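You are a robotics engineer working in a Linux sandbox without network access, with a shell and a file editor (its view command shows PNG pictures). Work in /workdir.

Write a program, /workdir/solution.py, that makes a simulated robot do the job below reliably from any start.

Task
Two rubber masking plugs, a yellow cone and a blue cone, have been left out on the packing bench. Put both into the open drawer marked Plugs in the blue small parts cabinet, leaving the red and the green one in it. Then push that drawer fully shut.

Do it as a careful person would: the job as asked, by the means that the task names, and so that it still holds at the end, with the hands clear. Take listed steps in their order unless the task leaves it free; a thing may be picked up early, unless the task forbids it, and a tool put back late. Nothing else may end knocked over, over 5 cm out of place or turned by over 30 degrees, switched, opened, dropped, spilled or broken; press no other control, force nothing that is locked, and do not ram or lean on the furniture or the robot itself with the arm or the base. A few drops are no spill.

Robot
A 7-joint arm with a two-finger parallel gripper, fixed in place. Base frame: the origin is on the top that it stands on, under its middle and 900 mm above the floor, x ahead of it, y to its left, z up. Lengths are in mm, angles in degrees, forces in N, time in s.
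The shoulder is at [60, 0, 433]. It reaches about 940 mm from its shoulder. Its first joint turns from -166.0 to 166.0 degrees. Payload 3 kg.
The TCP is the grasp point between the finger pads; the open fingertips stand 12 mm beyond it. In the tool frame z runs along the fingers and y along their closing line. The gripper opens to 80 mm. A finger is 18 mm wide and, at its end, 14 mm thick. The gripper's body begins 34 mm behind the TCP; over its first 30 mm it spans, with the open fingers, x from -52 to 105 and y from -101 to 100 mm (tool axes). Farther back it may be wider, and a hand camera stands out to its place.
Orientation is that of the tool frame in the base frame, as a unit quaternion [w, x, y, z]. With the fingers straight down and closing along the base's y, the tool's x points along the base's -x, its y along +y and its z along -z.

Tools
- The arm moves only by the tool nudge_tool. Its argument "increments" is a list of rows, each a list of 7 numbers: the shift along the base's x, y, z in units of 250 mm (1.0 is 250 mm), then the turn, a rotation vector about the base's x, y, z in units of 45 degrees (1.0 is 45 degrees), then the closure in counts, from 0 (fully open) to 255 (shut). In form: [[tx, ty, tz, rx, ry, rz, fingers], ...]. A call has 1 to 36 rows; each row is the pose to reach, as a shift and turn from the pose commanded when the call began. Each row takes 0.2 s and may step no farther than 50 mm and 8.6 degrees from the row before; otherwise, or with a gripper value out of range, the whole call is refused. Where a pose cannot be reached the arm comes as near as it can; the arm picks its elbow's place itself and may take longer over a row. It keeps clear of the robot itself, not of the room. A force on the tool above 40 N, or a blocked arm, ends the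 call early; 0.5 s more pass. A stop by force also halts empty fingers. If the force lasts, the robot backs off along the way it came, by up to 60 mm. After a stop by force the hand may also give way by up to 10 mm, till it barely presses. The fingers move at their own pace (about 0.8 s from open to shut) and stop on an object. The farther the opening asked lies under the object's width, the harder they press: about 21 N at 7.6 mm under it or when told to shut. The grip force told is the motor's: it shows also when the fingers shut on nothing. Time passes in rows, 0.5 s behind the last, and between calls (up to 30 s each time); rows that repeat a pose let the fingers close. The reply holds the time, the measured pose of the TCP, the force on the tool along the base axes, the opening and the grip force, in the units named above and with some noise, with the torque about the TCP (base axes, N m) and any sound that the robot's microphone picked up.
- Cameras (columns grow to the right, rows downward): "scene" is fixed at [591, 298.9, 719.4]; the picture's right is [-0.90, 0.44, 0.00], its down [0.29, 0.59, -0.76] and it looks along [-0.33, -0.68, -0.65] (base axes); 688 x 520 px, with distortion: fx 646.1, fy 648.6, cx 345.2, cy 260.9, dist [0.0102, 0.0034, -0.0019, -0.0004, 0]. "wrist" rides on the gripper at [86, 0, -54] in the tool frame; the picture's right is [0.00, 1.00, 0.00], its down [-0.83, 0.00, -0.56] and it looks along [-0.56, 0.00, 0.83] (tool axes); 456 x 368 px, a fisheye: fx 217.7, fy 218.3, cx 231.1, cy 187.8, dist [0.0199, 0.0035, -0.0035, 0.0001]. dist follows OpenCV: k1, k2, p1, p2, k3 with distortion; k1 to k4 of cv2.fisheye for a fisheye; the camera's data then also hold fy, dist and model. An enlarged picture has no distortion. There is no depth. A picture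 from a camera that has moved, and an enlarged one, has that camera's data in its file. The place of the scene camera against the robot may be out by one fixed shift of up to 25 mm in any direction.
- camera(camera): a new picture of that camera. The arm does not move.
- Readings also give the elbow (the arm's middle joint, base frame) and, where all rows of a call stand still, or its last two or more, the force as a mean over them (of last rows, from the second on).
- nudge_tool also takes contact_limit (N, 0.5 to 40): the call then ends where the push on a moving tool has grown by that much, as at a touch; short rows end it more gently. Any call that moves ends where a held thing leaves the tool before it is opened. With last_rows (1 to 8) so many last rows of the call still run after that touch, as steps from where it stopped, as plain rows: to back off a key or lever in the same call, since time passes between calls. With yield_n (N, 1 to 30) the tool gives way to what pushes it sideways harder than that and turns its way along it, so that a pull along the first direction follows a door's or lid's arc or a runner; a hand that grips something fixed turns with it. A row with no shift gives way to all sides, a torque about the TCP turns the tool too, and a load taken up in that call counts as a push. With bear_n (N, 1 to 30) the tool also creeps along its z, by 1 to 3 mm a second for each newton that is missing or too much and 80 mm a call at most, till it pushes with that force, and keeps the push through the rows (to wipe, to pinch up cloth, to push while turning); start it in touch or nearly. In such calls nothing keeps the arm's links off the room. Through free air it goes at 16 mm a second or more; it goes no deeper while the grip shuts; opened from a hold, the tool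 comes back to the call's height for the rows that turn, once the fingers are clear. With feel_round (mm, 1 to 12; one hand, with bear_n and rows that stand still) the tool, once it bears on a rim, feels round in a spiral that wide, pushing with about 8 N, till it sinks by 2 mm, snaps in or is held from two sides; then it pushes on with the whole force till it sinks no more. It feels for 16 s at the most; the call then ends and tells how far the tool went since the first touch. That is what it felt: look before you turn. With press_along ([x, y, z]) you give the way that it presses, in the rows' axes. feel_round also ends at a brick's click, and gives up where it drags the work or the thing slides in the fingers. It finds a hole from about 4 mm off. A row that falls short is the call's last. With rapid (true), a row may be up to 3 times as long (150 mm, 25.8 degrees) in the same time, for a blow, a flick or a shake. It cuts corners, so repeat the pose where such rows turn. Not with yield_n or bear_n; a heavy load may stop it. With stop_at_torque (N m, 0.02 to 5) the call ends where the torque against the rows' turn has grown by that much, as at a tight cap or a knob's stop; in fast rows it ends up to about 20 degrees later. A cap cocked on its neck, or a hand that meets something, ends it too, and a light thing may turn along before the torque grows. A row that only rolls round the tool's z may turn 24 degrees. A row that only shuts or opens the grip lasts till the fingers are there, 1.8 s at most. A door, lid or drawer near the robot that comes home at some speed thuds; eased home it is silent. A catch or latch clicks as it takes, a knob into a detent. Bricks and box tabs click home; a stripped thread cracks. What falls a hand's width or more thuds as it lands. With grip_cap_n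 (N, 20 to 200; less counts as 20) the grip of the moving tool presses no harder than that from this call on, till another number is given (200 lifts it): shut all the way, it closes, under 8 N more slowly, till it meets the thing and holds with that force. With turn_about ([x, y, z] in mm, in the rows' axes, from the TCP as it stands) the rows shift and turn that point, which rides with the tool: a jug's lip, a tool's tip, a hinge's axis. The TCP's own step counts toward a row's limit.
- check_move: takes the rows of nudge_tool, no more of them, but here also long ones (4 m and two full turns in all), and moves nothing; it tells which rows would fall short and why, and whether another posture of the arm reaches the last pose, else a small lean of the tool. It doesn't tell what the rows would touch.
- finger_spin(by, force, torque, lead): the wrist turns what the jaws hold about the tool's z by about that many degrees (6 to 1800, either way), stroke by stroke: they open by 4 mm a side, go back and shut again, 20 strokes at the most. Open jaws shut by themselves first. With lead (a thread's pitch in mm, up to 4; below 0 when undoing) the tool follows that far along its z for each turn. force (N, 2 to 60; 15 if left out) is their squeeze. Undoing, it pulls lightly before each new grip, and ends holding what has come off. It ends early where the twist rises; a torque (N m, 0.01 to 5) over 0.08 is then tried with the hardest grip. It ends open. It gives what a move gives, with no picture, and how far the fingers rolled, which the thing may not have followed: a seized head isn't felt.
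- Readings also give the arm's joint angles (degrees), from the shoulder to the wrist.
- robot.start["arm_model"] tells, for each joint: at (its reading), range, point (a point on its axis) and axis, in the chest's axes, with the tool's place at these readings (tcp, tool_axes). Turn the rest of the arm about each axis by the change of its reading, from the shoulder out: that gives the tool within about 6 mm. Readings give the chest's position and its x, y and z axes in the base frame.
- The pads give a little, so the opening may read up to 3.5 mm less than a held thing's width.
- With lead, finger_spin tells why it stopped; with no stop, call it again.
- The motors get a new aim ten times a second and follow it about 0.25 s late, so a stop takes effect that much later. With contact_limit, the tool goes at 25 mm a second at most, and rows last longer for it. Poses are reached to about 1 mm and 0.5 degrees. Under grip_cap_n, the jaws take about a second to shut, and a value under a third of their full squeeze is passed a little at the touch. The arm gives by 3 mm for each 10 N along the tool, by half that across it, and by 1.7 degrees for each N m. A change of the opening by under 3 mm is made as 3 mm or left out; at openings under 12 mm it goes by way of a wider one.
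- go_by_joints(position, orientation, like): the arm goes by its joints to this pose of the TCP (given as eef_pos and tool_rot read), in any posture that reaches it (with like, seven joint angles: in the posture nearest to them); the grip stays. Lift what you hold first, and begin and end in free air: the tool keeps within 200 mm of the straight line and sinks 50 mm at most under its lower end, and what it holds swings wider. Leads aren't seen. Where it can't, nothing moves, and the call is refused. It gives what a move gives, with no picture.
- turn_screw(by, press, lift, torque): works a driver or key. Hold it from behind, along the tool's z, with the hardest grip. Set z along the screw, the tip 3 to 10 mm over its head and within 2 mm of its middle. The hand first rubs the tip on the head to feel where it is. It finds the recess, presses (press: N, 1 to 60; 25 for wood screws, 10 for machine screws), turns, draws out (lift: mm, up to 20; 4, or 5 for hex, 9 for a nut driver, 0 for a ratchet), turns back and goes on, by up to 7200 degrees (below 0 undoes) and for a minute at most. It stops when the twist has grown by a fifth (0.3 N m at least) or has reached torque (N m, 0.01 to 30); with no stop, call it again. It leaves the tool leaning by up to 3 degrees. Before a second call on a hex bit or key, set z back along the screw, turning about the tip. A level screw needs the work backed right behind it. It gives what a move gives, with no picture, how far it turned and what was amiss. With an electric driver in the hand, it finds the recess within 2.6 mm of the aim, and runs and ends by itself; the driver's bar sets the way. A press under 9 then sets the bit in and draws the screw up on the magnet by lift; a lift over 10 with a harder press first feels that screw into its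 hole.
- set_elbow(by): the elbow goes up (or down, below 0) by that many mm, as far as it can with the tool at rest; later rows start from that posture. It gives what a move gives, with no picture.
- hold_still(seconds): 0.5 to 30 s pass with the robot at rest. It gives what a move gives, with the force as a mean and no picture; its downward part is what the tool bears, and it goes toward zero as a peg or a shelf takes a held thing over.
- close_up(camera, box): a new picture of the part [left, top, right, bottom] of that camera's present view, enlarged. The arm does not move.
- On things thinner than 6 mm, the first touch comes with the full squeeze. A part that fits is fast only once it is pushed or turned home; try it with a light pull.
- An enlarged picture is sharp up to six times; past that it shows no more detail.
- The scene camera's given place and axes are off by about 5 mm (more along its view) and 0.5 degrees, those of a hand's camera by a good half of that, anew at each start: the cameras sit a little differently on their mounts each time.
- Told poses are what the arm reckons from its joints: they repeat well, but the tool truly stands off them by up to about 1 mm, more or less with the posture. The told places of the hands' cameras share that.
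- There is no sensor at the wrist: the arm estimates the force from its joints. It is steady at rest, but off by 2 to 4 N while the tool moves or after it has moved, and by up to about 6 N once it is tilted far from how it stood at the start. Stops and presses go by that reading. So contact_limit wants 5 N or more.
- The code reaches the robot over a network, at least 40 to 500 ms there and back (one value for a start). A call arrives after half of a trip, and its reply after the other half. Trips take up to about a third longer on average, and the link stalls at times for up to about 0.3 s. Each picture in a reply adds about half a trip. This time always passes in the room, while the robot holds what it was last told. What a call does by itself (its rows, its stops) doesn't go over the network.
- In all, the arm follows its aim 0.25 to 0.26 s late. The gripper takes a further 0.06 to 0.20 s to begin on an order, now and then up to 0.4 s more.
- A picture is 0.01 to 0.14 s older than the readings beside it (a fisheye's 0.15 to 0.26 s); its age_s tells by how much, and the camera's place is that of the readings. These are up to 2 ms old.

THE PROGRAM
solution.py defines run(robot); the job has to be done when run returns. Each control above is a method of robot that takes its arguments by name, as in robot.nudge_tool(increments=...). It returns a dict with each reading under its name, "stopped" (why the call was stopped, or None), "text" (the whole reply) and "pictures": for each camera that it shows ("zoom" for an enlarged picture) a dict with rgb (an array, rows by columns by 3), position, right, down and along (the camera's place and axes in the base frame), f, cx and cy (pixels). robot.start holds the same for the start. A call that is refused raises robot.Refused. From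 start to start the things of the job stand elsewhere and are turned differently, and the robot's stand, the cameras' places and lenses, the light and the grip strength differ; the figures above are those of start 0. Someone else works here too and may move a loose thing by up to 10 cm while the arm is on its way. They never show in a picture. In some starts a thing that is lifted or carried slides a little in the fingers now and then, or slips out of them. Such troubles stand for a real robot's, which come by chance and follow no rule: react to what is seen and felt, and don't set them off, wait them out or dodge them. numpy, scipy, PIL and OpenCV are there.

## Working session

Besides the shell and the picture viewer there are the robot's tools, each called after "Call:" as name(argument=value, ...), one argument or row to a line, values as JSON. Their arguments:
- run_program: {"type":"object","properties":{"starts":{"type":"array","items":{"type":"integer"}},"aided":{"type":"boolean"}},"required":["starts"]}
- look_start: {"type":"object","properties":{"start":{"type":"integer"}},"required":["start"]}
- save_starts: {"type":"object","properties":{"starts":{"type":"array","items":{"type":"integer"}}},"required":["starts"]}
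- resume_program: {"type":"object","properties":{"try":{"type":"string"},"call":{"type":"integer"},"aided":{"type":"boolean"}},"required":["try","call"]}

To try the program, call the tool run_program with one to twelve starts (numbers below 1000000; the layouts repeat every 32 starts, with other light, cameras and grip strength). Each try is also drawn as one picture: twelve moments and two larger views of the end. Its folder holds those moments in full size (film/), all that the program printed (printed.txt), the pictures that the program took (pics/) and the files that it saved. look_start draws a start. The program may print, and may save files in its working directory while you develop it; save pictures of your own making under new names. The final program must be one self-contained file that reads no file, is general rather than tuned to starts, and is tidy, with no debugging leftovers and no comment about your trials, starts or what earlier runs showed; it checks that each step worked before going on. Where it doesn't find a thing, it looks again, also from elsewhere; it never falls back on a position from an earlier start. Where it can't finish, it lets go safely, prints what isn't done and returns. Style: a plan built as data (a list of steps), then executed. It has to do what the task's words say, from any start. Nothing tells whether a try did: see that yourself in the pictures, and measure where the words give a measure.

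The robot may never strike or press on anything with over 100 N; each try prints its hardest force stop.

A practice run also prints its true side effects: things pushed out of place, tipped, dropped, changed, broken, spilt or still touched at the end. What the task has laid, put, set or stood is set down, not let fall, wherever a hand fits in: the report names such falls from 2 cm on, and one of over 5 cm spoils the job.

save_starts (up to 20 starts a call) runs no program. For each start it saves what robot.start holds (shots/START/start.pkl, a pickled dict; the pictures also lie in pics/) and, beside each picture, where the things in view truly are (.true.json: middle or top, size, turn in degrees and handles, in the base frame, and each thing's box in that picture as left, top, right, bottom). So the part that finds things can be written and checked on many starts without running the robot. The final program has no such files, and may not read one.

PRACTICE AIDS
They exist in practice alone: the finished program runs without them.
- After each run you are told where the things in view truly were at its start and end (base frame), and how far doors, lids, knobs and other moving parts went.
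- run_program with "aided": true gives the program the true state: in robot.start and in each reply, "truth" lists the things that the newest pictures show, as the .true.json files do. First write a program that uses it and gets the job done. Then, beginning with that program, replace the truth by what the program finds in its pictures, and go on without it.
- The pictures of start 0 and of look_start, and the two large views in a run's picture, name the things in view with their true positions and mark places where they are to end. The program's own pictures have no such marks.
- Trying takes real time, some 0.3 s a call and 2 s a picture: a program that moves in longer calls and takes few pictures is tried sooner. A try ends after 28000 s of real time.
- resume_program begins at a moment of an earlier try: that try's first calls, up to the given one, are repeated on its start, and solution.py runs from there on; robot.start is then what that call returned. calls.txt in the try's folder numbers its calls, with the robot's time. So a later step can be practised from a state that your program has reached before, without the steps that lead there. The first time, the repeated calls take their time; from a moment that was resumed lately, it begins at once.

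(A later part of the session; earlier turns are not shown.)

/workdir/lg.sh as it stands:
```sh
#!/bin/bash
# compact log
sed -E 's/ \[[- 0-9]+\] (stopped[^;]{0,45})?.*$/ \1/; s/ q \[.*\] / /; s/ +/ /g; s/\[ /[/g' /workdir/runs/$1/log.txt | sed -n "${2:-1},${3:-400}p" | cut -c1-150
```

```bash
cd /workdir; for r in $(ls runs | tail -2); do echo == $r; ./lg.sh $r | grep -v '^find_cl\|^fit_cab\|^measure\|^spot' | sed -E 's/ [yrg]\[[^]]*\](\[[^]]*\])?x[0-9]//g' | sed '/^plan_relay\|^plan_stow/q' | sed -n '6,50p' | cut -c1-130; done
```

```text
== 032_start1024
 see b[-203.7 29.4 9.5][-0.8 -0.6 -0.1]x4
done: find the cabinet and the plugs
plan_grasp gap 4.7 m -21 [-204.6 33.6 16.8] ypr [106. 26. 5.] s 130 n 2/11 5s
plan_grasp gap 4.7 m -22 [-204.7 34.3 16.9] ypr [106. 25. 4.] s 66 n 2/11 5s
 17 nudge [-208.3 91.7 101.6] w 35.8 F [1.8, 1.5, 0.2] 
 see b[-201.8 29.8 9.5][0.6 0.8 -0.1]x4
 19 nudge [-204.9 72.7 24.6] w 35.8 F [1.5, 2.5, -0.1] 
 see b[-202. 30.5 9.5][0.6 0.8 -0.1]x4
 21 nudge [-203.3 38.2 17.3] w 35.8 F [1.0, 0.7, 1.8] stopped in row 4: the force on the tool changed by a
 setback: the hand met something on its way to the blue plug
 22 nudge [-209.2 91.3 101.8] w 35.8 F [1.6, 1.5, 0.5] 
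 27 nudge [-19.8 199.8 190. ] w 80.1 F [-0.4, 0.2, -0.1] 
 see b[-202.2 25.1 9.5][0.4 0.9 -0.1]x1
 see b[-200.7 28.1 9.5][0.5 0.9 -0.1]x2
 see b[-203.1 29.3 9.5][-0.7 -0.7 -0.1]x3
 see b[-203.5 28.5 9.5][-0.7 -0.7 -0.1]x4
plan_grasp gap 0.6 m -33 [-203.9 30.6 18.6] ypr [119. 36. 10.] s 130 n 1/11 5s
plan_grasp gap 4.6 m -28 [-204.5 33. 17.1] ypr [107. 27. 5.] s 66 n 2/11 5s
 38 nudge [-208.1 78.8 110.6] w 35.8 F [1.0, 1.6, 0.8] 
 see b[-201.8 29.3 9.5][0.5 0.9 -0.1]x4
 40 nudge [-203.7 64.8 46.8] w 35.8 F [0.1, 1.6, 0.3] 
 see b[-202.1 30. 9.5][0.5 0.8 -0.1]x4
 42 nudge [-203.9 30.5 19.2] w 35.8 F [0.8, 1.2, 1.0] 
 43 nudge [-203.9 30.9 18.8] w 27.7 F [1.7, 0.5, 0.4] 
 44 nudge [-207.9 79.1 111.2] w 27.7 F [-0.6, 1.5, -1.2] 
plan_relay gap 23.6 m 11 [-139.8 209.4 21.7] ypr [105. 26. 0.] s 130 n 1/7 1s
== 033_start1024
 see b[-212.8 16.5 9.5][-0.5 -0.9 -0.1]x3
done: find the cabinet and the plugs
plan_grasp gap 0.4 m -33 [-212.7 22.2 14.7] ypr [-94. -54. 4.] s 130 n 1/13 4s
plan_grasp gap 0.1 m -33 [-212.6 22.4 14.9] ypr [-95. -55. 4.] s 66 n 1/14 4s
 16 nudge [-197.7 85.8 101.7] w 35.8 F [1.2, 1.2, -0.2] 
 see b[-211.2 19.5 9.5][0.3 0.9 -0.1]x4
plan_grasp gap 0.7 m -21 [-211.1 23.9 15.5] ypr [-96. -54. 6.] s 130 n 1/13 5s
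plan_grasp gap 0.8 m -20 [-211.3 22.7 15.3] ypr [-94. -54. 6.] s 66 n 1/13 5s
 see b[-211.3 19.8 9.5][0.3 1. -0.1]x4
 20 nudge [-217.9 61. 28.7] w 35.8 F [-0.1, 1.3, 1.5] 
 see b[-211.6 19.6 9.5][0.3 1. -0.1]x4
 22 nudge [-212.1 27. 16. ] w 35.8 F [3.1, 1.5, 0.7] stopped in row 6: the force on the tool changed by a
 23 nudge [-213.3 26.2 16.1] w 15.7 F [0.2, 1.2, 0.8] 
 24 nudge [-206.1 88.2 103.4] w 15.7 F [0.9, 1.8, -0.1] 
plan_relay gap 13.1 m 11 [-140. 216.2 19. ] ypr [-90. -44. -0.] s 130 n 1/7 1s
```

```bash
cd /workdir; ./lg.sh 033_start1024 | sed -n '/done: make room/,$p' | grep -v '^fit_cab\|^measure\|^spot' | sed -E 's/ [brg]\[[^]]*\](\[[^]]*\])?x[0-9]//g' | sed -n '1,52p' | cut -c1-135; ./lg.sh 032_start1024 | sed -n '/done: make room/,$p' | grep -v '^fit_cab\|^measure\|^spot\|^find' | sed -E 's/ [brg]\[[^]]*\](\[[^]]*\])?x[0-9]//g' | sed -n '2,22p' | cut -c1-135
```

```text
done: make room beside it
plan_grasp gap 7.2 m 1 [-352.6 198.8 24.4] ypr [-167. -33. -20.] s 130 n 1/8 4s
 61 nudge [-319. 181. 105.] w 36.1 F [0.7, 1.8, -0.4] 
 see y[-354.8 200. 13. ]x4
 63 nudge [-326.5 188.7 64.2] w 36.1 F [0.5, 1.8, 0.1] 
 see y[-354.1 200.2 13. ]x4
 65 nudge [-352.5 198.8 24.7] w 36.1 F [0.3, 1.2, -0.2] 
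 66 nudge [-352.3 198.7 25. ] w 16.5 F [0.4, 1.6, -0.4] 
 67 nudge [-319. 181.1 104.3] w 16.5 F [-0.1, 0.6, -1.1] 
plan_relay gap 14.0 m 12 [-139. 209.4 25. ] ypr [150. -33. 0.] s 130 n 1/7 1s
 69 nudge [-138.8 209. 25.1] w 16.2 F [0.3, 1.7, 1.2] 
 70 nudge [-138.9 209. 25. ] w 22.1 F [0.2, 1.6, 1.1] 
 71 nudge [-139. 214.8 108.1] w 22.1 F [1.3, 1.4, -0.2] 
plan_grasp gap 10.6 m 12 [-139.2 209.7 21.2] ypr [157. -15. -0.] s 130 n 1/7 0s
 73 nudge [-139.1 209.6 104.3] w 36.1 F [0.7, 1.5, 0.5] 
 see y[-139.7 211.5 13. ]x1
 75 nudge [-138.6 209.8 63.7] w 36.1 F [0.1, 1.9, 0.6] 
 see y[-139.8 211.5 13. ]x2
 77 nudge [-139.4 209.9 20.5] w 36.1 F [-0.2, 0.4, 0.4] 
 78 nudge [-139.4 209.9 20.4] w 16.5 F [-0.1, 0.2, 0.5] 
 79 nudge [-139. 208.8 75.7] w 0.0 F [0.7, 0.9, 0.5] stopped in row 4: the held thing left the tool
 check every row is in reach
 81 nudge [-137.4 208.4 75.5] w 0.0 F [-0.2, 0.6, 1.3] 
 82 nudge [-137.5 210.5 104.4] w 0.0 F [1.2, -0.4, 1.0] 
 setback: the yellow plug is not between the fingers
 84 nudge [-20. 200. 190.1] w 80.1 F [1.0, 0.1, 0.2] 
find_clutter [[220, 20, 76, 112, 93, 46], [538, 32, 45, 54, 86, 36], [805, -31, 0, 243, 177, 98]]
 see y[-142.8 209. 13. ]x1
 see y[-141.9 209.4 13. ]x2
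 see y[-141.7 210.2 13. ]x3
 see y[-141.9 210.1 13. ]x4
plan_grasp gap 10.6 m 12 [-141. 210.1 20.9] ypr [0. 15. -0.] s 130 n 1/7 0s
 93 nudge [-141.5 210.1 104.2] w 36.1 F [1.3, 0.8, 1.2] 
 see y[-141.9 210.3 13. ]x4
 95 nudge [-140.8 210.1 63.4] w 36.1 F [0.8, 1.6, 0.8] 
 see y[-142.1 210.2 13. ]x4
 97 nudge [-141.2 210.2 20.2] w 36.1 F [1.0, 1.4, 1.6] 
 98 nudge [-141.2 210.2 20.3] w 16.5 F [1.3, 1.6, 0.5] 
 99 nudge [-141.4 210.1 104.4] w 0.0 F [0.0, 1.7, 0.8] stopped in row 7: the held thing left the tool
 check every row is in reach
 101 nudge [-140. 210.2 104.3] w 0.0 F [0.1, 1.5, 1.2] 
 102 nudge [-139.9 210.5 104.3] w 0.0 F [0.0, 1.4, 1.2] 
 setback: the yellow plug is not between the fingers
 104 nudge [-20. 200.1 189.8] w 79.2 F [0.1, 1.0, -0.4] 
find_clutter [[221, 22, 79, 114, 95, 47], [537, 33, 45, 54, 86, 36], [800, -36, 89, 175, 236, 96]]
 see y[-251.7 277.5 9.5][0.9 0.5 -0.1]x1
 see y[-247.9 282. 9.5][0.9 0.5 -0.1]x2
 see y[-253.4 284.2 13. ]x3
 see y[-255.2 284.5 13. ]x4
plan_grasp NONE 4s
plan_grasp NONE 4s
 setback: the hand has no room to take the yellow plug
plan_grasp gap 6.9 m 0 [-352.6 198.8 24.9] ypr [-171. -34. -21.] s 130 n 2/8 5s
 83 nudge [-321.8 186.1 106.1] w 36.4 F [0.1, 1.0, 0.8] 
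 see y[-354.5 200.5 13. ]x4
 85 nudge [-328.6 186.2 66.4] w 36.4 F [-0.1, 1.2, 0.7] 
 see y[-353.7 200.3 13. ]x4
 87 nudge [-353.6 198.6 24.9] w 36.4 F [1.0, 1.5, 0.1] 
 88 nudge [-353.5 198.7 25.1] w 16.5 F [0.7, 1.1, 2.7] 
 89 nudge [-321.5 186.1 106. ] w 16.2 F [0.1, 1.8, 0.3] 
plan_relay gap 36.4 m 12 [-200.1 210.1 25.2] ypr [150. -34. 0.] s 130 n 1/7 1s
 91 nudge [-200.5 209.8 74.9] w 0.0 F [-0.2, 0.4, 0.5] stopped in row 4: the held thing left the tool
 setback: the yellow plug is not between the fingers
 92 nudge [-200. 211.3 108.8] w 0.0 F [0.4, 1.3, -1.0] 
 94 nudge [-20. 199.9 189.7] w 79.8 F [-0.1, 1.7, 0.7] 
 see y[-202.2 210.6 13. ]x1
 see y[-201.4 211.1 13. ]x2
 see y[-201.8 211.4 13. ]x3
 see y[-201.9 211.6 13. ]x4
plan_grasp gap 10.6 m 12 [-201. 211.3 20.9] ypr [-15. 15. -0.] s 130 n 1/7 0s
 103 nudge [-195.9 211.6 103.4] w 35.8 F [-0.2, -0.2, 1.0] 
 see y[-201.8 212. 13. ]x4
 105 nudge [-195.7 211.2 61.3] w 35.8 F [0.0, 1.5, 2.1] 
```

```bash
cd /workdir; cat build.sh; wc -l src/*.py; ls
```

```text
#!/bin/bash
cd /workdir; cat src/*.py > sol.py
[ "$1" = dev ] && cat sol.py dev/trace.py > solution.py
[ "$1" = final ] && cp sol.py solution.py
true
  114 src/10_head.py
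  208 src/20_arm.py
  134 src/30_plan.py
  150 src/40_robot.py
   98 src/50_view.py
  144 src/60_cabinet.py
  128 src/70_things.py
  152 src/80_moves.py
  339 src/90_job.py
 1467 total
arm.py
build.sh
chk2.pkl
dev
e1.py
e2.py
e3.py
e4.py
e5.py
e6.py
ed.py
exp_head.py
final_keep.py
fitdims.py
fmt.sh
lg.sh
lib.py
mont.py
moved_drop_1.pkl
moved_drop_2.pkl
moved_move_1.pkl
moved_move_2.pkl
nul.py
o1.txt
o2.txt
pics
pics.py
replay0.pkl
replay1.pkl
runs
shots
shots.py
sol.py
sol_old.py
solution.py
src
src_bak1
src_bak2
start0
summ.py
summ2.py
t_all.py
t_all_old.py
t_chk.py
t_chk2.py
t_chk3.py
t_chk4.py
t_chk5.py
t_chk6.py
t_chk7.py
t_chk8.py
t_cmp.py
t_col.py
t_drops.py
t_fit.py
t_grasp.py
t_grasp2.py
t_map.py
t_mast.py
t_moved.py
t_opt.py
t_opt2.py
t_opt3.py
t_parts.py
t_perc.py
t_plan.py
t_prof.py
t_ratio.py
t_replay.py
t_shut.py
t_sl.py
t_spot.py
t_st.py
top.py
v
verify.py
```

```bash
cd /workdir; cat src/10_head.py src/20_arm.py src/30_plan.py src/40_robot.py
```

```text
"""Put the yellow and the blue masking plug into the open Plugs drawer and shut it.

Lengths are in mm, angles in degrees. The cabinet frame has its origin on the bench under the middle of the
Plugs drawer, in the plane of the shut fronts: u runs along the fronts, v out of them, z up.
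"""
from contextlib import suppress
from dataclasses import dataclass, replace
from functools import cached_property

import cv2
import numpy as np
from scipy.ndimage import map_coordinates
from scipy.optimize import least_squares
from scipy.sparse.csgraph import dijkstra
from scipy.spatial.transform import Rotation

# Shapes of the cabinet and of the plugs.
COLUMN, ROW, CABINET_TOP, CABINET_DEPTH = 163.0, 86.0, 362.0, 200.0
PANEL_HALF, PANEL_FOOT, PANEL_TOP, PANEL_THICK = 80.0, 14.0, 92.0, 4.0
WALL_IN, WALL_OUT, WALL_TOP = 54.5, 58.5, 72.0
DRAWER_FLOOR, DRAWER_LENGTH, DRAWER_TRAVEL = 21.0, 185.0, 152.0
BAR_OUT, BAR_Z, BAR_HALF, BAR_RADIUS = 32.0, 39.0, 35.0, 5.0
PLUG_HEIGHT, PLUG_FOOT, PLUG_TIP = 26.0, 11.0, 8.0
UP = np.array([0.0, 0.0, 1.0])
RANDOM = np.random.default_rng(0)


class Unfinished(Exception):
    """A part of the job cannot be done."""


class Setback(Exception):
    """An attempt went wrong; the step can be tried again."""


def unit(v):
    v = np.asarray(v, float)
    return v / np.maximum(np.linalg.norm(v, axis=-1, keepdims=True), 1e-9)


def heading(degrees):
    a = np.radians(degrees)
    return np.stack([np.cos(a), np.sin(a), np.zeros_like(a)], -1)


def tool_axes(yaw, pitch=0.0, roll=0.0):
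    """Fingers down with the camera toward yaw; pitch leans the hand to the camera's side, roll across it."""
    yaw, pitch, roll = np.broadcast_arrays(yaw, pitch, roll)
    angles = np.stack([yaw, pitch, roll + 180.0], -1)
    return Rotation.from_euler('ZYX', angles.reshape(-1, 3), degrees=True).as_matrix().reshape(yaw.shape + (3, 3))


def grid(*axes):
    return np.stack(np.meshgrid(*axes, indexing='ij'), -1).reshape(-1, len(axes)).astype(float)


@dataclass(frozen=True)
class Frame:
    """A place on the bench and a turn about the vertical."""
    x: float
    y: float
    yaw: float

    @cached_property
    def axes(self):
        return np.array([heading(self.yaw), heading(self.yaw + 90), UP]).T

    def to_base(self, p):
        return np.asarray(p, float) @ self.axes.T + [self.x, self.y, 0]

    def local(self, p):
        return (np.asarray(p, float) - [self.x, self.y, 0]) @ self.axes


@dataclass(frozen=True)
class Cabinet(Frame):
    slide: float

    def holds(self, p):
        u, v, _ = self.local(p)
        return abs(u) < WALL_IN and self.slide - DRAWER_LENGTH < v < self.slide - PANEL_THICK


@dataclass(frozen=True)
class Block(Frame):
    """The box round a thing that is not part of the job."""
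    length: float
    width: float
    top: float

    @property
    def box(self):
        return (-self.length / 2, -self.width / 2, -50), (self.length / 2, self.width / 2, self.top)


@dataclass(frozen=True)
class Plug:
    """The middle of a plug and the direction from its foot to its tip."""
    centre: np.ndarray
    axis: np.ndarray

    @property
    def lying(self):
        return abs(self.axis[2]) < 0.7

    def rims(self):
        a = unit(np.cross(self.axis, [0.6, 0.64, 0.48]))
        ring = heading(np.arange(0, 360, 15))[:, :2] @ np.array([a, np.cross(self.axis, a)])
        half = self.axis * PLUG_HEIGHT / 2
        return self.centre + np.vstack([ring * PLUG_FOOT - half, ring * PLUG_TIP + half])

    def balls(self):
        return np.array([[*(self.centre + self.axis * t), r] for t, r in ((-5, 11.0), (0, 10.0), (6, 9.5))])


# ---------------------------------------------------------------- the arm and what it can run into

LINKS = [(0, 333, 0), (0, 0, -90), (0, 316, 90), (82.5, 0, 90), (-82.5, 384, -90), (0, 0, 90), (88, 0, 90)]
JOINT_SIGN = np.array([1, 1, 1, -1, 1, -1, 1.0])
JOINT_ZERO = np.array([0, 0, 0, 0, 0, 180, 45.0])
JOINT_LOW = np.array([-157, -92, -140, 30, -152, -26, -197.0])
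JOINT_HIGH = np.array([157, 92, 140, 170, 152, 130, 108.0])
MOUNT = np.array([60.0, 0.0, 100.0])
PLATE = ((-206, -136, 69), (146, 216, 101))
COLUMN_AXIS = np.float32([(60, 0, 170), (60, 0, 350)])
TOOL = np.array([[-.70711, -.70711, 0, 0], [.70711, -.70711, 0, 0], [0, 0, 1, 207], [0, 0, 0, 1]])
LINK_BALLS = {
    2: [(0, 0, 30, 58), (0, 0, 75, 55), (0, -120, 0, 58), (0, -170, 0, 58)],
    3: [(0, 0, -60, 55), (0, 0, -100, 60), (82, 58, 0, 54), (82, 20, 0, 55)],
    4: [(0, 0, 20, 55), (0, 0, 58, 54), (-82, 95, 0, 58), (-82, 60, 0, 55)],
    5: [(0, 0, -220, 58), (0, 45, -180, 45), (0, 75, -140, 32), (0, 85, -100, 30), (0, 92, -60, 32),
        (0, 50, 0, 52), (0, 82, 0, 48)],
    6: [(0, 0, 9, 50), (45, 0, 0, 47), (88, 35, 0, 45), (88, 0, 0, 45), (88, -25, 0, 45), (88, 50, 0, 38)],
}
UPPER_ARM, BEYOND, WRIST = slice(0, 4), slice(4, None), slice(15, None)


def hand_balls():
    """Balls (x, y, z, radius) that fill the hand, its camera and the last link, in the tool frame."""
    lens = grid([-11, 11], [-11, 11], [-11, 11]) @ Rotation.from_euler('y', -34, degrees=True).as_matrix().T
    return np.vstack([
        grid([0], np.linspace(-81, 81, 13), [-54, -74, -93], [19]),
        grid([-12.7, 12.7], np.linspace(-96, 96, 19), [-39], [5]),
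        grid([-12.7, 12.7], [-96, 96], [-51, -63, -75, -87], [5]),
        grid([0], [55, 72, 88], [-112], [14]),
        grid([-49], [-12, 0, 12], [-51, -65, -80], [4]),
        grid([-39], [0], [-58, -73], [13]),
        np.c_[lens + [93, 0, -69], np.full(8, 3.0)],
        [(93, 0, -69, 15), (70, 0, -79, 8), (55, 0, -85, 8), (40, 0, -90, 8), (0, 0, -105, 33), (0, 0, -140, 46)],
        grid([-12, 12], [-55, -76], [-130], [20]),
        np.c_[heading(np.arange(0, 360, 30))[:, :2] * 35, np.full(12, -117.0), np.full(12, 10.0)],
    ])


HAND_BALLS = hand_balls()
FINGER_BALLS = np.vstack([grid([-6.5, 6.5], [2.5, 11.5], [9.5, 3, -3], [2.5]), grid([0], [7], [5], [7]),
                          grid([-5, 5], [14], [-10], [5]), grid([-5, 5], [17.5], [-17], [5]),
                          grid([-5, 5], [19.5], [-24, -30], [5.5])])


def finger_balls(*openings):
    one = np.vstack([FINGER_BALLS + [0, opening / 2, 0, 0] for opening in openings])
    return np.vstack([one, one * [1, -1, 1, 1]])


def link_frames(q):
    """Frames of the seven links and of the tool, for joint readings of shape (n, 7)."""
    t = np.radians(np.atleast_2d(q) * JOINT_SIGN + JOINT_ZERO)
    frame = np.eye(4)
    frame[:3, 3] = MOUNT
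    frames = []
    for (a, d, twist), c, s in zip(LINKS, np.cos(t).T, np.sin(t).T):
        ca, sa = np.cos(np.radians(twist)), np.sin(np.radians(twist))
        step = np.zeros((len(t), 4, 4))
        step[:, 0, 0], step[:, 0, 1], step[:, 0, 3], step[:, 3, 3] = c, -s, a, 1
        step[:, 1, 0], step[:, 1, 1], step[:, 1, 2], step[:, 1, 3] = s * ca, c * ca, -sa, -d * sa
        step[:, 2, 0], step[:, 2, 1], step[:, 2, 2], step[:, 2, 3] = s * sa, c * sa, ca, d * ca
        frame = frame @ step
        frames.append(frame)
    return np.stack(frames + [frame @ TOOL], 1)


def tool_pose(q):
    tool = link_frames(q)[:, 7]
    return tool[:, :3, 3], tool[:, :3, :3]


def solve_joints(q, p, R, rounds, keep_third=False):
    """Least joint motion from q to the poses p, R. Returns the joints and whether they reach in range."""
    q = np.array(q, float)
    for left in range(rounds, -1, -1):
        frames = link_frames(q)
        tool = frames[:, 7]
        turn = Rotation.from_matrix(R @ tool[:, :3, :3].transpose(0, 2, 1)).as_rotvec()
        error = np.c_[(p - tool[:, :3, 3]) / 400, turn]
        if not left:
            break
        axis = frames[:, :7, :3, 2] * JOINT_SIGN[:, None]
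        jacobian = np.concatenate([np.cross(axis, tool[:, None, :3, 3] - frames[:, :7, :3, 3]) / 400, axis], 2)
        if keep_third:
            jacobian[:, 2] = 0
        gram = jacobian.transpose(0, 2, 1) @ jacobian + 1e-4 * np.eye(6)
        step = np.degrees(jacobian @ np.linalg.solve(gram, error[..., None]))[..., 0]
        q += step / np.maximum(1, np.abs(step).max(1, keepdims=True) / 25)
    if keep_third:
        q[:, 6] = (q[:, 6] + 225) % 360 - 225
    return q, (np.abs(error).max(1) < 2e-3) & (joint_room(q) > 0)


def joint_room(q):
    return np.minimum(q - JOINT_LOW, JOINT_HIGH - q).min(-1)


def postures(p, R, elbows=(-65, -45, -25, -10, 0, 10, 25, 45, 65)):
    """Joint angles that reach each pose, for several places of the elbow, and the pose that each belongs to."""
    pose, third = grid(np.arange(len(p)), elbows).T
    pose = pose.astype(int)
    wrist = p[pose] - 207 * R[pose, :, 2] - MOUNT
    bearing = np.degrees(np.arctan2(wrist[:, 1], wrist[:, 0]))
    q = np.tile([0, 20, 0, 140, 0, 35, 0.0], (len(pose), 1))
    q[:, 0], q[:, 2] = bearing - third, third
    q[:, 6] = (bearing - np.degrees(np.arctan2(-R[pose, 0, 1], R[pose, 1, 1])) + 225) % 360 - 225
    q, ok = solve_joints(q, p[pose], R[pose], 22, keep_third=True)
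    return q[ok], pose[ok]


def box_distance(points, low, high):
    low, high = np.asarray(low, np.float32), np.asarray(high, np.float32)
    x, y, z = (np.abs(points[..., k] - (low[k] + high[k]) / 2) - (high[k] - low[k]) / 2 for k in range(3))
    inside = np.minimum(np.maximum(np.maximum(x, y), z), 0)
    return np.sqrt(np.maximum(x, 0) ** 2 + np.maximum(y, 0) ** 2 + np.maximum(z, 0) ** 2) + inside


def post_distance(points, x, y, radius, top):
    side = np.hypot(points[..., 0] - x, points[..., 1] - y) - radius
    above = points[..., 2] - top
    return np.hypot(np.maximum(side, 0), np.maximum(above, 0)) + np.minimum(np.maximum(side, above), 0)


def stand_distance(points, berth=0):
    """Distance to the robot's own plate, pedestal and mast, and to the space that it keeps free round its column."""
    column = np.linalg.norm(points - np.clip(points, *COLUMN_AXIS), axis=-1) - 100 - berth
    return np.minimum.reduce([box_distance(points, *PLATE), box_distance(points, (-95, -95, 100), (80, 95, 190)),
                              post_distance(points, 0, 0, 105, 70), post_distance(points, -165, 175, 30, 1500),
                              post_distance(points, 60, 0, 72, 240), column]) - 4


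def drawer_boxes(slide):
    """Panel, walls and floor of the open drawer."""
    back, inner = slide - DRAWER_LENGTH, slide - PANEL_THICK
    return [((-PANEL_HALF, inner, PANEL_FOOT), (PANEL_HALF, slide, PANEL_TOP)),
            ((-WALL_OUT, inner - 4, 16), (WALL_OUT, inner, WALL_TOP)),
            ((-WALL_OUT, back, 16), (-WALL_IN, inner, WALL_TOP)), ((WALL_IN, back, 16), (WALL_OUT, inner, WALL_TOP))]


def handle_boxes(slide):
    low, high, end = BAR_Z - BAR_RADIUS, BAR_Z + BAR_RADIUS, BAR_HALF + BAR_RADIUS
    bar = slide + BAR_OUT
    return [((-end + 4, bar - BAR_RADIUS, low), (end - 4, bar + BAR_RADIUS, high)),
            ((-end, slide, low), (BAR_RADIUS - BAR_HALF, bar, high)),
            ((BAR_HALF - BAR_RADIUS, slide, low), (end, bar, high))]


def shut_handle_distance(local):
    """Distance to the nearest handle of the shut drawers, for points in the cabinet frame."""
    column = np.round(local[..., 0] / COLUMN)
    row = np.clip(np.round((local[..., 2] - BAR_Z) / ROW), column == 0, 3)
    nearest = local - np.stack([column * COLUMN, 0 * row, row * ROW + BAR_Z], -1)
    return box_distance(nearest, (-BAR_HALF, 0, 0), (BAR_HALF, BAR_OUT, 0)) - BAR_RADIUS


@dataclass(frozen=True)
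class Room:
    """What the arm has to stay clear of, with the openings that its fingers take and the plug that they hold."""
    cabinet: Cabinet
    clutter: tuple = ()
    plugs: tuple = ()
    openings: tuple = (80.0,)
    load: Plug = None
    handle: bool = True

    def distance(self, points):
        points = np.asarray(points, np.float32)
        slide = self.cabinet.slide
        local = self.cabinet.local(points).astype(np.float32)
        boxes = [((-900, -CABINET_DEPTH, 0), (900, 0, CABINET_TOP)), ((-900, -900, 0), (900, -CABINET_DEPTH, 2000))]
        boxes += drawer_boxes(slide) + (handle_boxes(slide) if self.handle else [])
        parts = [box_distance(local, *box) for box in boxes] + [shut_handle_distance(local)]
        parts += [box_distance(np.float32(block.local(points)), *block.box) for block in self.clutter]
        for plug in self.plugs:
            parts += [np.linalg.norm(points - np.float32(b[:3]), axis=-1) - b[3] for b in plug.balls()]
        return np.minimum.reduce(parts)

    def hand_clearance(self, p, R):
        """Gap round the hand at each pose. It counts for more at the fingers and at the stand, which is well known."""
        groups = [HAND_BALLS, finger_balls(*self.openings)] + ([self.load.balls()] if self.load else [])
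        balls = np.vstack(groups)
        part = np.repeat(np.arange(len(groups)), [len(group) for group in groups])
        berth = 9 * (np.abs(balls[:, 1]) > 80)  # The robot keeps the ends of its hand farther from its column.
        gaps = [np.zeros(0)]
        for k in range(0, len(p), 400):
            points = np.float32(p[k:k + 400, None] + balls[:, :3] @ R[k:k + 400].transpose(0, 2, 1))
            stand = stand_distance(points, berth) - balls[:, 3]
            gap = np.minimum(self.distance(points) - balls[:, 3] + 3 * (part > 0), np.minimum(5 * stand, stand + 5))
            bench = (points[..., 2] - balls[:, 3]) * np.where(part == 1, 8, 1) + 99 * (part == 2)
            gaps.append(np.minimum(gap, bench).min(1))
        return np.concatenate(gaps)

    def arm_clearance(self, q):
        """Gap round the links for each posture, less a reserve for the elbow's drift."""
        frames = link_frames(q)
        radii = np.concatenate([np.array(b)[:, 3] for b in LINK_BALLS.values()])
        points = np.concatenate([frames[:, k - 1, None, :3, 3] + np.array(b)[:, :3] @ frames[:, k - 1, :3, :3].mT
                                 for k, b in LINK_BALLS.items()], 1)
        outer = (np.minimum(self.distance(points), points[..., 2]) - radii).min(1)
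        stand = (stand_distance(points[:, BEYOND]) - radii[BEYOND]).min(1)
        apart = np.linalg.norm(points[:, WRIST, None] - points[:, None, UPPER_ARM], axis=-1)
        own = (apart - radii[WRIST, None] - radii[UPPER_ARM]).min((1, 2))
        return 0.85 * np.minimum.reduce([outer, stand, own]) - 2.5

    def clearance(self, q):
        return np.minimum(self.arm_clearance(q), self.hand_clearance(*tool_pose(q)))


# ---------------------------------------------------------------- finding ways for the arm

ROOMY, TRAVEL_GAP, TRAVEL_HEIGHT = 25.0, 18.0, 100.0


@dataclass(frozen=True)
class Way:
    """Postures to go through by the joints, then those that lead on into a tight place, with their tool poses."""
    room: Room
    route: np.ndarray
    q: np.ndarray
    p: np.ndarray
    R: np.ndarray
    gap: float
    merit: float
    choice: int


def way_out(room, q, straight=0.0):
    """Small steps from a tight posture to a roomy one, the first mm straight up. Gives postures and their gaps."""
    shifts = unit(np.vstack([UP, *(UP + lean * heading(room.cabinet.yaw + np.arange(0, 360, 45))
                                   for lean in (0.4, 1.2, 5))]))
    paths, cost, gaps = q[None, None], np.zeros(1), room.clearance(q[None])[:, None]
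    for _ in range(90):
        p, R = tool_pose(paths[:, -1])
        if gaps[0, -1] >= ROOMY and p[0, 2] >= TRAVEL_HEIGHT:
            return paths[0], gaps[0]
        step = np.clip(gaps[0, -1] + 3, 1.5, 14)
        shift = np.vstack([shifts, shifts[RANDOM.integers(len(shifts), size=45)]])
        turn = np.vstack([0 * shifts, unit(RANDOM.normal(size=(45, 3))) * step * 0.3])
        beam, move = grid(np.arange(len(p)), np.arange(1 if straight > 0 else len(shift))).astype(int).T
        straight -= step
        target = p[beam] + step * shift[move]
        q, ok = solve_joints(paths[beam, -1], target,
                             Rotation.from_rotvec(turn[move], degrees=True).as_matrix() @ R[beam], 3)
        gap = room.clearance(q)
        total = (cost[beam] + step * (3 * np.exp(-gap / 4) + 0.1 * (1 - shift[move, 2]))
                 + 0.4 * np.linalg.norm(turn[move], axis=1) + 2 * np.exp(-joint_room(q) / 3))
        keep = np.argsort(total - np.minimum(gap, ROOMY + 3) - 0.2 * target[:, 2])
        keep = keep[(ok & (gap > min(gaps[0, 0], 0) - 3))[keep]][:5]
        if not len(keep):
            break
        paths = np.concatenate([paths[beam[keep]], q[keep, None]], 1)
        cost, gaps = total[keep], np.c_[gaps[beam[keep]], gap[keep]]
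    return paths[0], np.r_[gaps[0], -np.inf]


def waypoints(room, ends):
    """Roomy postures over the bench, and some close to the ends of the route."""
    u, v, z, yaw, pitch = RANDOM.uniform([-300, 150, 120, 0, -35], [100, 300, 460, 360, 35], (260, 5)).T
    spread, _ = postures(room.cabinet.to_base(np.c_[u, v, z]), tool_axes(yaw, pitch), (-30, 0, 30))
    close = np.repeat(ends, 200, 0) + RANDOM.normal(size=(400, 7)) * [15, 10, 15, 8, 20, 12, 30]
    close = close[(joint_room(close) > 0) & (tool_pose(close)[0][:, 2] > TRAVEL_HEIGHT)]
    spread, close = (RANDOM.permutation(q[room.clearance(q) > ROOMY]) for q in (spread, close))
    return np.vstack([spread[:280], close[:80]])


def joint_line_free(room, a, b):
    """Whether a move by the joints keeps its distance, its height and, with a load, stays over the bench."""
    q = np.linspace(a, b, 2 + int(np.abs(b - a).max() / 3))
    _, v, z = room.cabinet.local(tool_pose(q)[0]).T
    if z.min() < min(TRAVEL_HEIGHT, z[0], z[-1]) - 10 or (room.load and v.max() > max(330, v[0], v[-1])):
        return False
    gap = room.clearance(q)
    return gap.min() >= min(TRAVEL_GAP, gap[0] - 1, gap[-1] - 1)


def find_route(room, start, goal):
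    """Postures that lead from start to goal by free joint moves, or None. A load is carried low."""
    if joint_line_free(room, start, goal):
        return goal[None]
    nodes = np.vstack([start, goal, waypoints(room, [start, goal])])
    p = tool_pose(nodes)[0]
    length = np.abs(nodes[:, None] - nodes).max(2) + 0.25 * np.linalg.norm(p[:, None] - p, axis=2) + 20
    if room.load:
        length += 0.25 * (p[:, None, 2] + p[:, 2])
    free = set()
    for _ in range(400):
        before = dijkstra(length, indices=1, return_predecessors=True)[1]
        if before[0] < 0:
            break
        chain = [0]
        while chain[-1] != 1:
            chain.append(before[chain[-1]])
        for a, b in zip(chain, chain[1:]):
            if (a, b) not in free and not joint_line_free(room, nodes[a], nodes[b]):
                length[a, b] = length[b, a] = 0
                break
            free.add((a, b))
        else:
            return nodes[chain[1:]]
    return None


def gap_worth(gap, enough):
    """What a gap is worth: much while it is tight, little once it is enough."""
    return np.minimum(gap, enough) + 1.5 * np.minimum(gap - 6, 0) + 4 * np.minimum(gap, 0) + 0.02 * np.minimum(gap, 40)


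def posture_cost(q, near):
    return 0.02 * np.abs(q - near).max(1) + 4 * np.exp(-joint_room(q) / 6) + 0.02 * np.abs(q[:, 2])


def rank_poses(room, p, R, cost, enough, near, hand=True, most=350):
    """Postures for the most promising poses, best first. Also gives the pose, gap and merit of each."""
    hand = room.hand_clearance(p, R) if hand else np.full(len(p), enough)
    short = np.argsort(cost - gap_worth(hand, enough))[:most]
    q, pose = postures(p[short], R[short])
    pose = short[pose]
    gap = np.minimum(hand[pose], room.arm_clearance(q))
    merit = gap_worth(gap, enough) - cost[pose] - posture_cost(q, near)
    order = np.argsort(-merit)
    return q[order], pose[order], gap[order], merit[order]


def find_way(room, start, ranked, least, straight=0.0):
    """The way to the best of the ranked postures that can be reached with a gap of least all along, or None."""
    tried, best = [], None
    for q, pose, gap, merit in zip(*ranked):
        if len(tried) >= 10 or (best and merit < best.merit + 1):
            break
        if gap < least or any(np.abs(q - other).max() < 12 for other in tried):
            continue
        tried.append(q)
        path, gaps = way_out(room, q, straight)
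        if gaps.min() < least:
            continue
        merit -= max(0, gap_worth(min(gap, gaps[0]), 8) - gap_worth(gaps.min(), 99)) + 0.2 * np.exp(-gaps / 4).sum()
        route = None if best and best.merit > merit else find_route(room, start, path[-1])
        if route is not None:
            best = Way(room, route, path[::-1], *tool_pose(path[::-1]), min(gap, gaps.min()), merit, pose)
    return best


# ---------------------------------------------------------------- driving the robot

TOUCH = 8.0
SIDESTEPS = [size * way for size in (1.5, 3, 5) for way in (*heading(np.arange(0, 360, 90)), UP)]


def counts(opening):
    return int(round(255 * (1 - opening / 80)))


class Arm:
    """The robot's controls in terms of poses. It keeps the trail by which it entered a tight place."""

    def __init__(self, robot):
        self.robot, self.reading, self.opening, self.trail = robot, robot.start, 80.0, []

    @property
    def p(self):
        return np.array(self.reading['eef_pos'], float)

    @property
    def R(self):
        return Rotation.from_quat(self.reading['tool_rot'], scalar_first=True).as_matrix()

    @property
    def q(self):
        return np.array(self.reading['joint angles'], float)

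    @property
    def force(self):
        return np.array(self.reading['force'], float)

    @property
    def width(self):
        return self.reading['grip_width']

    @property
    def holding(self):
        return self.opening == 0 and 9 < self.width < 32

    def rows(self, p, R):
        shift = (np.asarray(p) - self.p) / 250
        turn = Rotation.from_matrix(np.asarray(R) @ self.R.T).as_rotvec(degrees=True) / 45
        return np.c_[shift, turn, np.full(len(shift), counts(self.opening))].tolist()

    def follow(self, p, R, **limits):
        """Move the tool through poses that lie close together. Tells whether nothing stopped it."""
        for k in range(0, len(p), 30):
            self.reading = self.robot.nudge_tool(increments=self.rows(p[k:k + 30], R[k:k + 30]), **limits)
            if self.reading['stopped'] or 'out of reach' in self.reading['text']:
                return False
        return True

    def near(self, p, within=4.0):
        return np.linalg.norm(self.p - p) < within

    def nearest(self, p):
        return int(np.argmin(np.linalg.norm(np.asarray(p) - self.p, axis=1)))

    def sidestep(self, p, R, steps):
        """The first of the steps that brings the poses clear of the robot's own body, or None."""
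        for step in steps:
            if 'short' not in self.robot.check_move(increments=self.rows(p + step, R))['text']:
                return step
        return None

    def move(self, p, step=20.0, **limits):
        line = np.linspace(self.p, p, 2 + int(np.linalg.norm(p - self.p) / step))[1:]
        return self.follow(line, [self.R] * len(line), **limits)

    def grip(self, *openings):
        """Take the jaws through these openings, with the arm at rest."""
        if openings != (self.opening,):
            self.opening = openings[-1]
            rows = [[0, 0, 0, 0, 0, 0, counts(opening)] for opening in openings + openings[-1:] * 2]
            self.reading = self.robot.nudge_tool(increments=rows)

    def close(self):
        """Shut the jaws gently, so that a finger slides the plug to the middle rather than tipping it."""
        self.grip(*np.arange(self.opening - 4, 18, -4), 0.0)

    def swing(self, q, splits=2):
        """One move by the joints. Where the robot finds no way, it is made in two parts."""
        p, R = tool_pose(q)
        orientation = Rotation.from_matrix(R[0]).as_quat(scalar_first=True)
        try:
            self.reading = self.robot.go_by_joints(position=p[0].tolist(), orientation=orientation.tolist(),
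                                                   like=q.tolist())
        except self.robot.Refused:
            if not splits:
                raise
            self.swing((2 * self.q + q) / 3, splits - 1)
            self.swing(q, splits - 1)
        if self.reading['stopped']:
            raise Setback(f"a move was stopped ({self.reading['stopped']})")

    def travel(self, route):
        """Go through postures by the joints, in parts so short that the tool keeps to the planned line."""
        for goal in route:
            for q in np.linspace(self.q, goal, 2 + int(np.abs(goal - self.q)[:6].max() / 50))[1:]:
                self.swing(q)

    def feel(self, room, p, R):
        """Feel along a few poses, if the links stay clear. Tells how many of them the tool has passed."""
        q = self.q[None]
        for pose in zip(p, R):
            q, _ = solve_joints(q, *pose, 3)
            if room.arm_clearance(q)[0] < -5.5:
                raise Setback('the arm has drifted into a posture that leaves no room')
        poses = [(self.p, self.R), *zip(p, R)]
        free = self.follow(p, R, contact_limit=TOUCH)
        passed = len(p) if free else min(self.nearest([pose[0] for pose in poses]), len(p) - 1)
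        self.trail += poses[:passed]
        return passed

    def enter(self, room, p, R):
        """Feel along poses into a tight place, stepping aside for the robot's body. Tells whether it got there."""
        done = 0
        while done < len(p):
            end = min(done + 8, len(p))
            done += self.feel(room, p[done:end], R[done:end])
            if done < end:
                part = slice(done, done + 3)
                final = self.reading['stopped'] or self.near(p[-1])
                aside = None if final else self.sidestep(p[part], R[part], SIDESTEPS[:9])
                if (aside is None or not self.move(self.p + aside, contact_limit=TOUCH)
                        or self.feel(room, p[part] + aside, R[part]) < len(p[part])):
                    return self.near(p[-1])
                done += 3
        return True

    def leave(self):
        """Go back along the trail."""
        for _ in range(8):
            if not self.trail:
                return
            p, R = map(np.array, zip(*self.trail[::-1]))
            if self.follow(p, R):
                self.trail = []
                continue
            p, R = p[self.nearest(p):], R[self.nearest(p):]
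            aside = self.sidestep(p[:6], R[:6], SIDESTEPS)
            if aside is None:
                self.trail = list(zip(p[:0:-1], R[:0:-1]))
            else:
                self.trail = list(zip((p + aside)[::-1], R[::-1]))
                self.move(self.p + aside)
        raise Unfinished('the hand cannot get back out')
```

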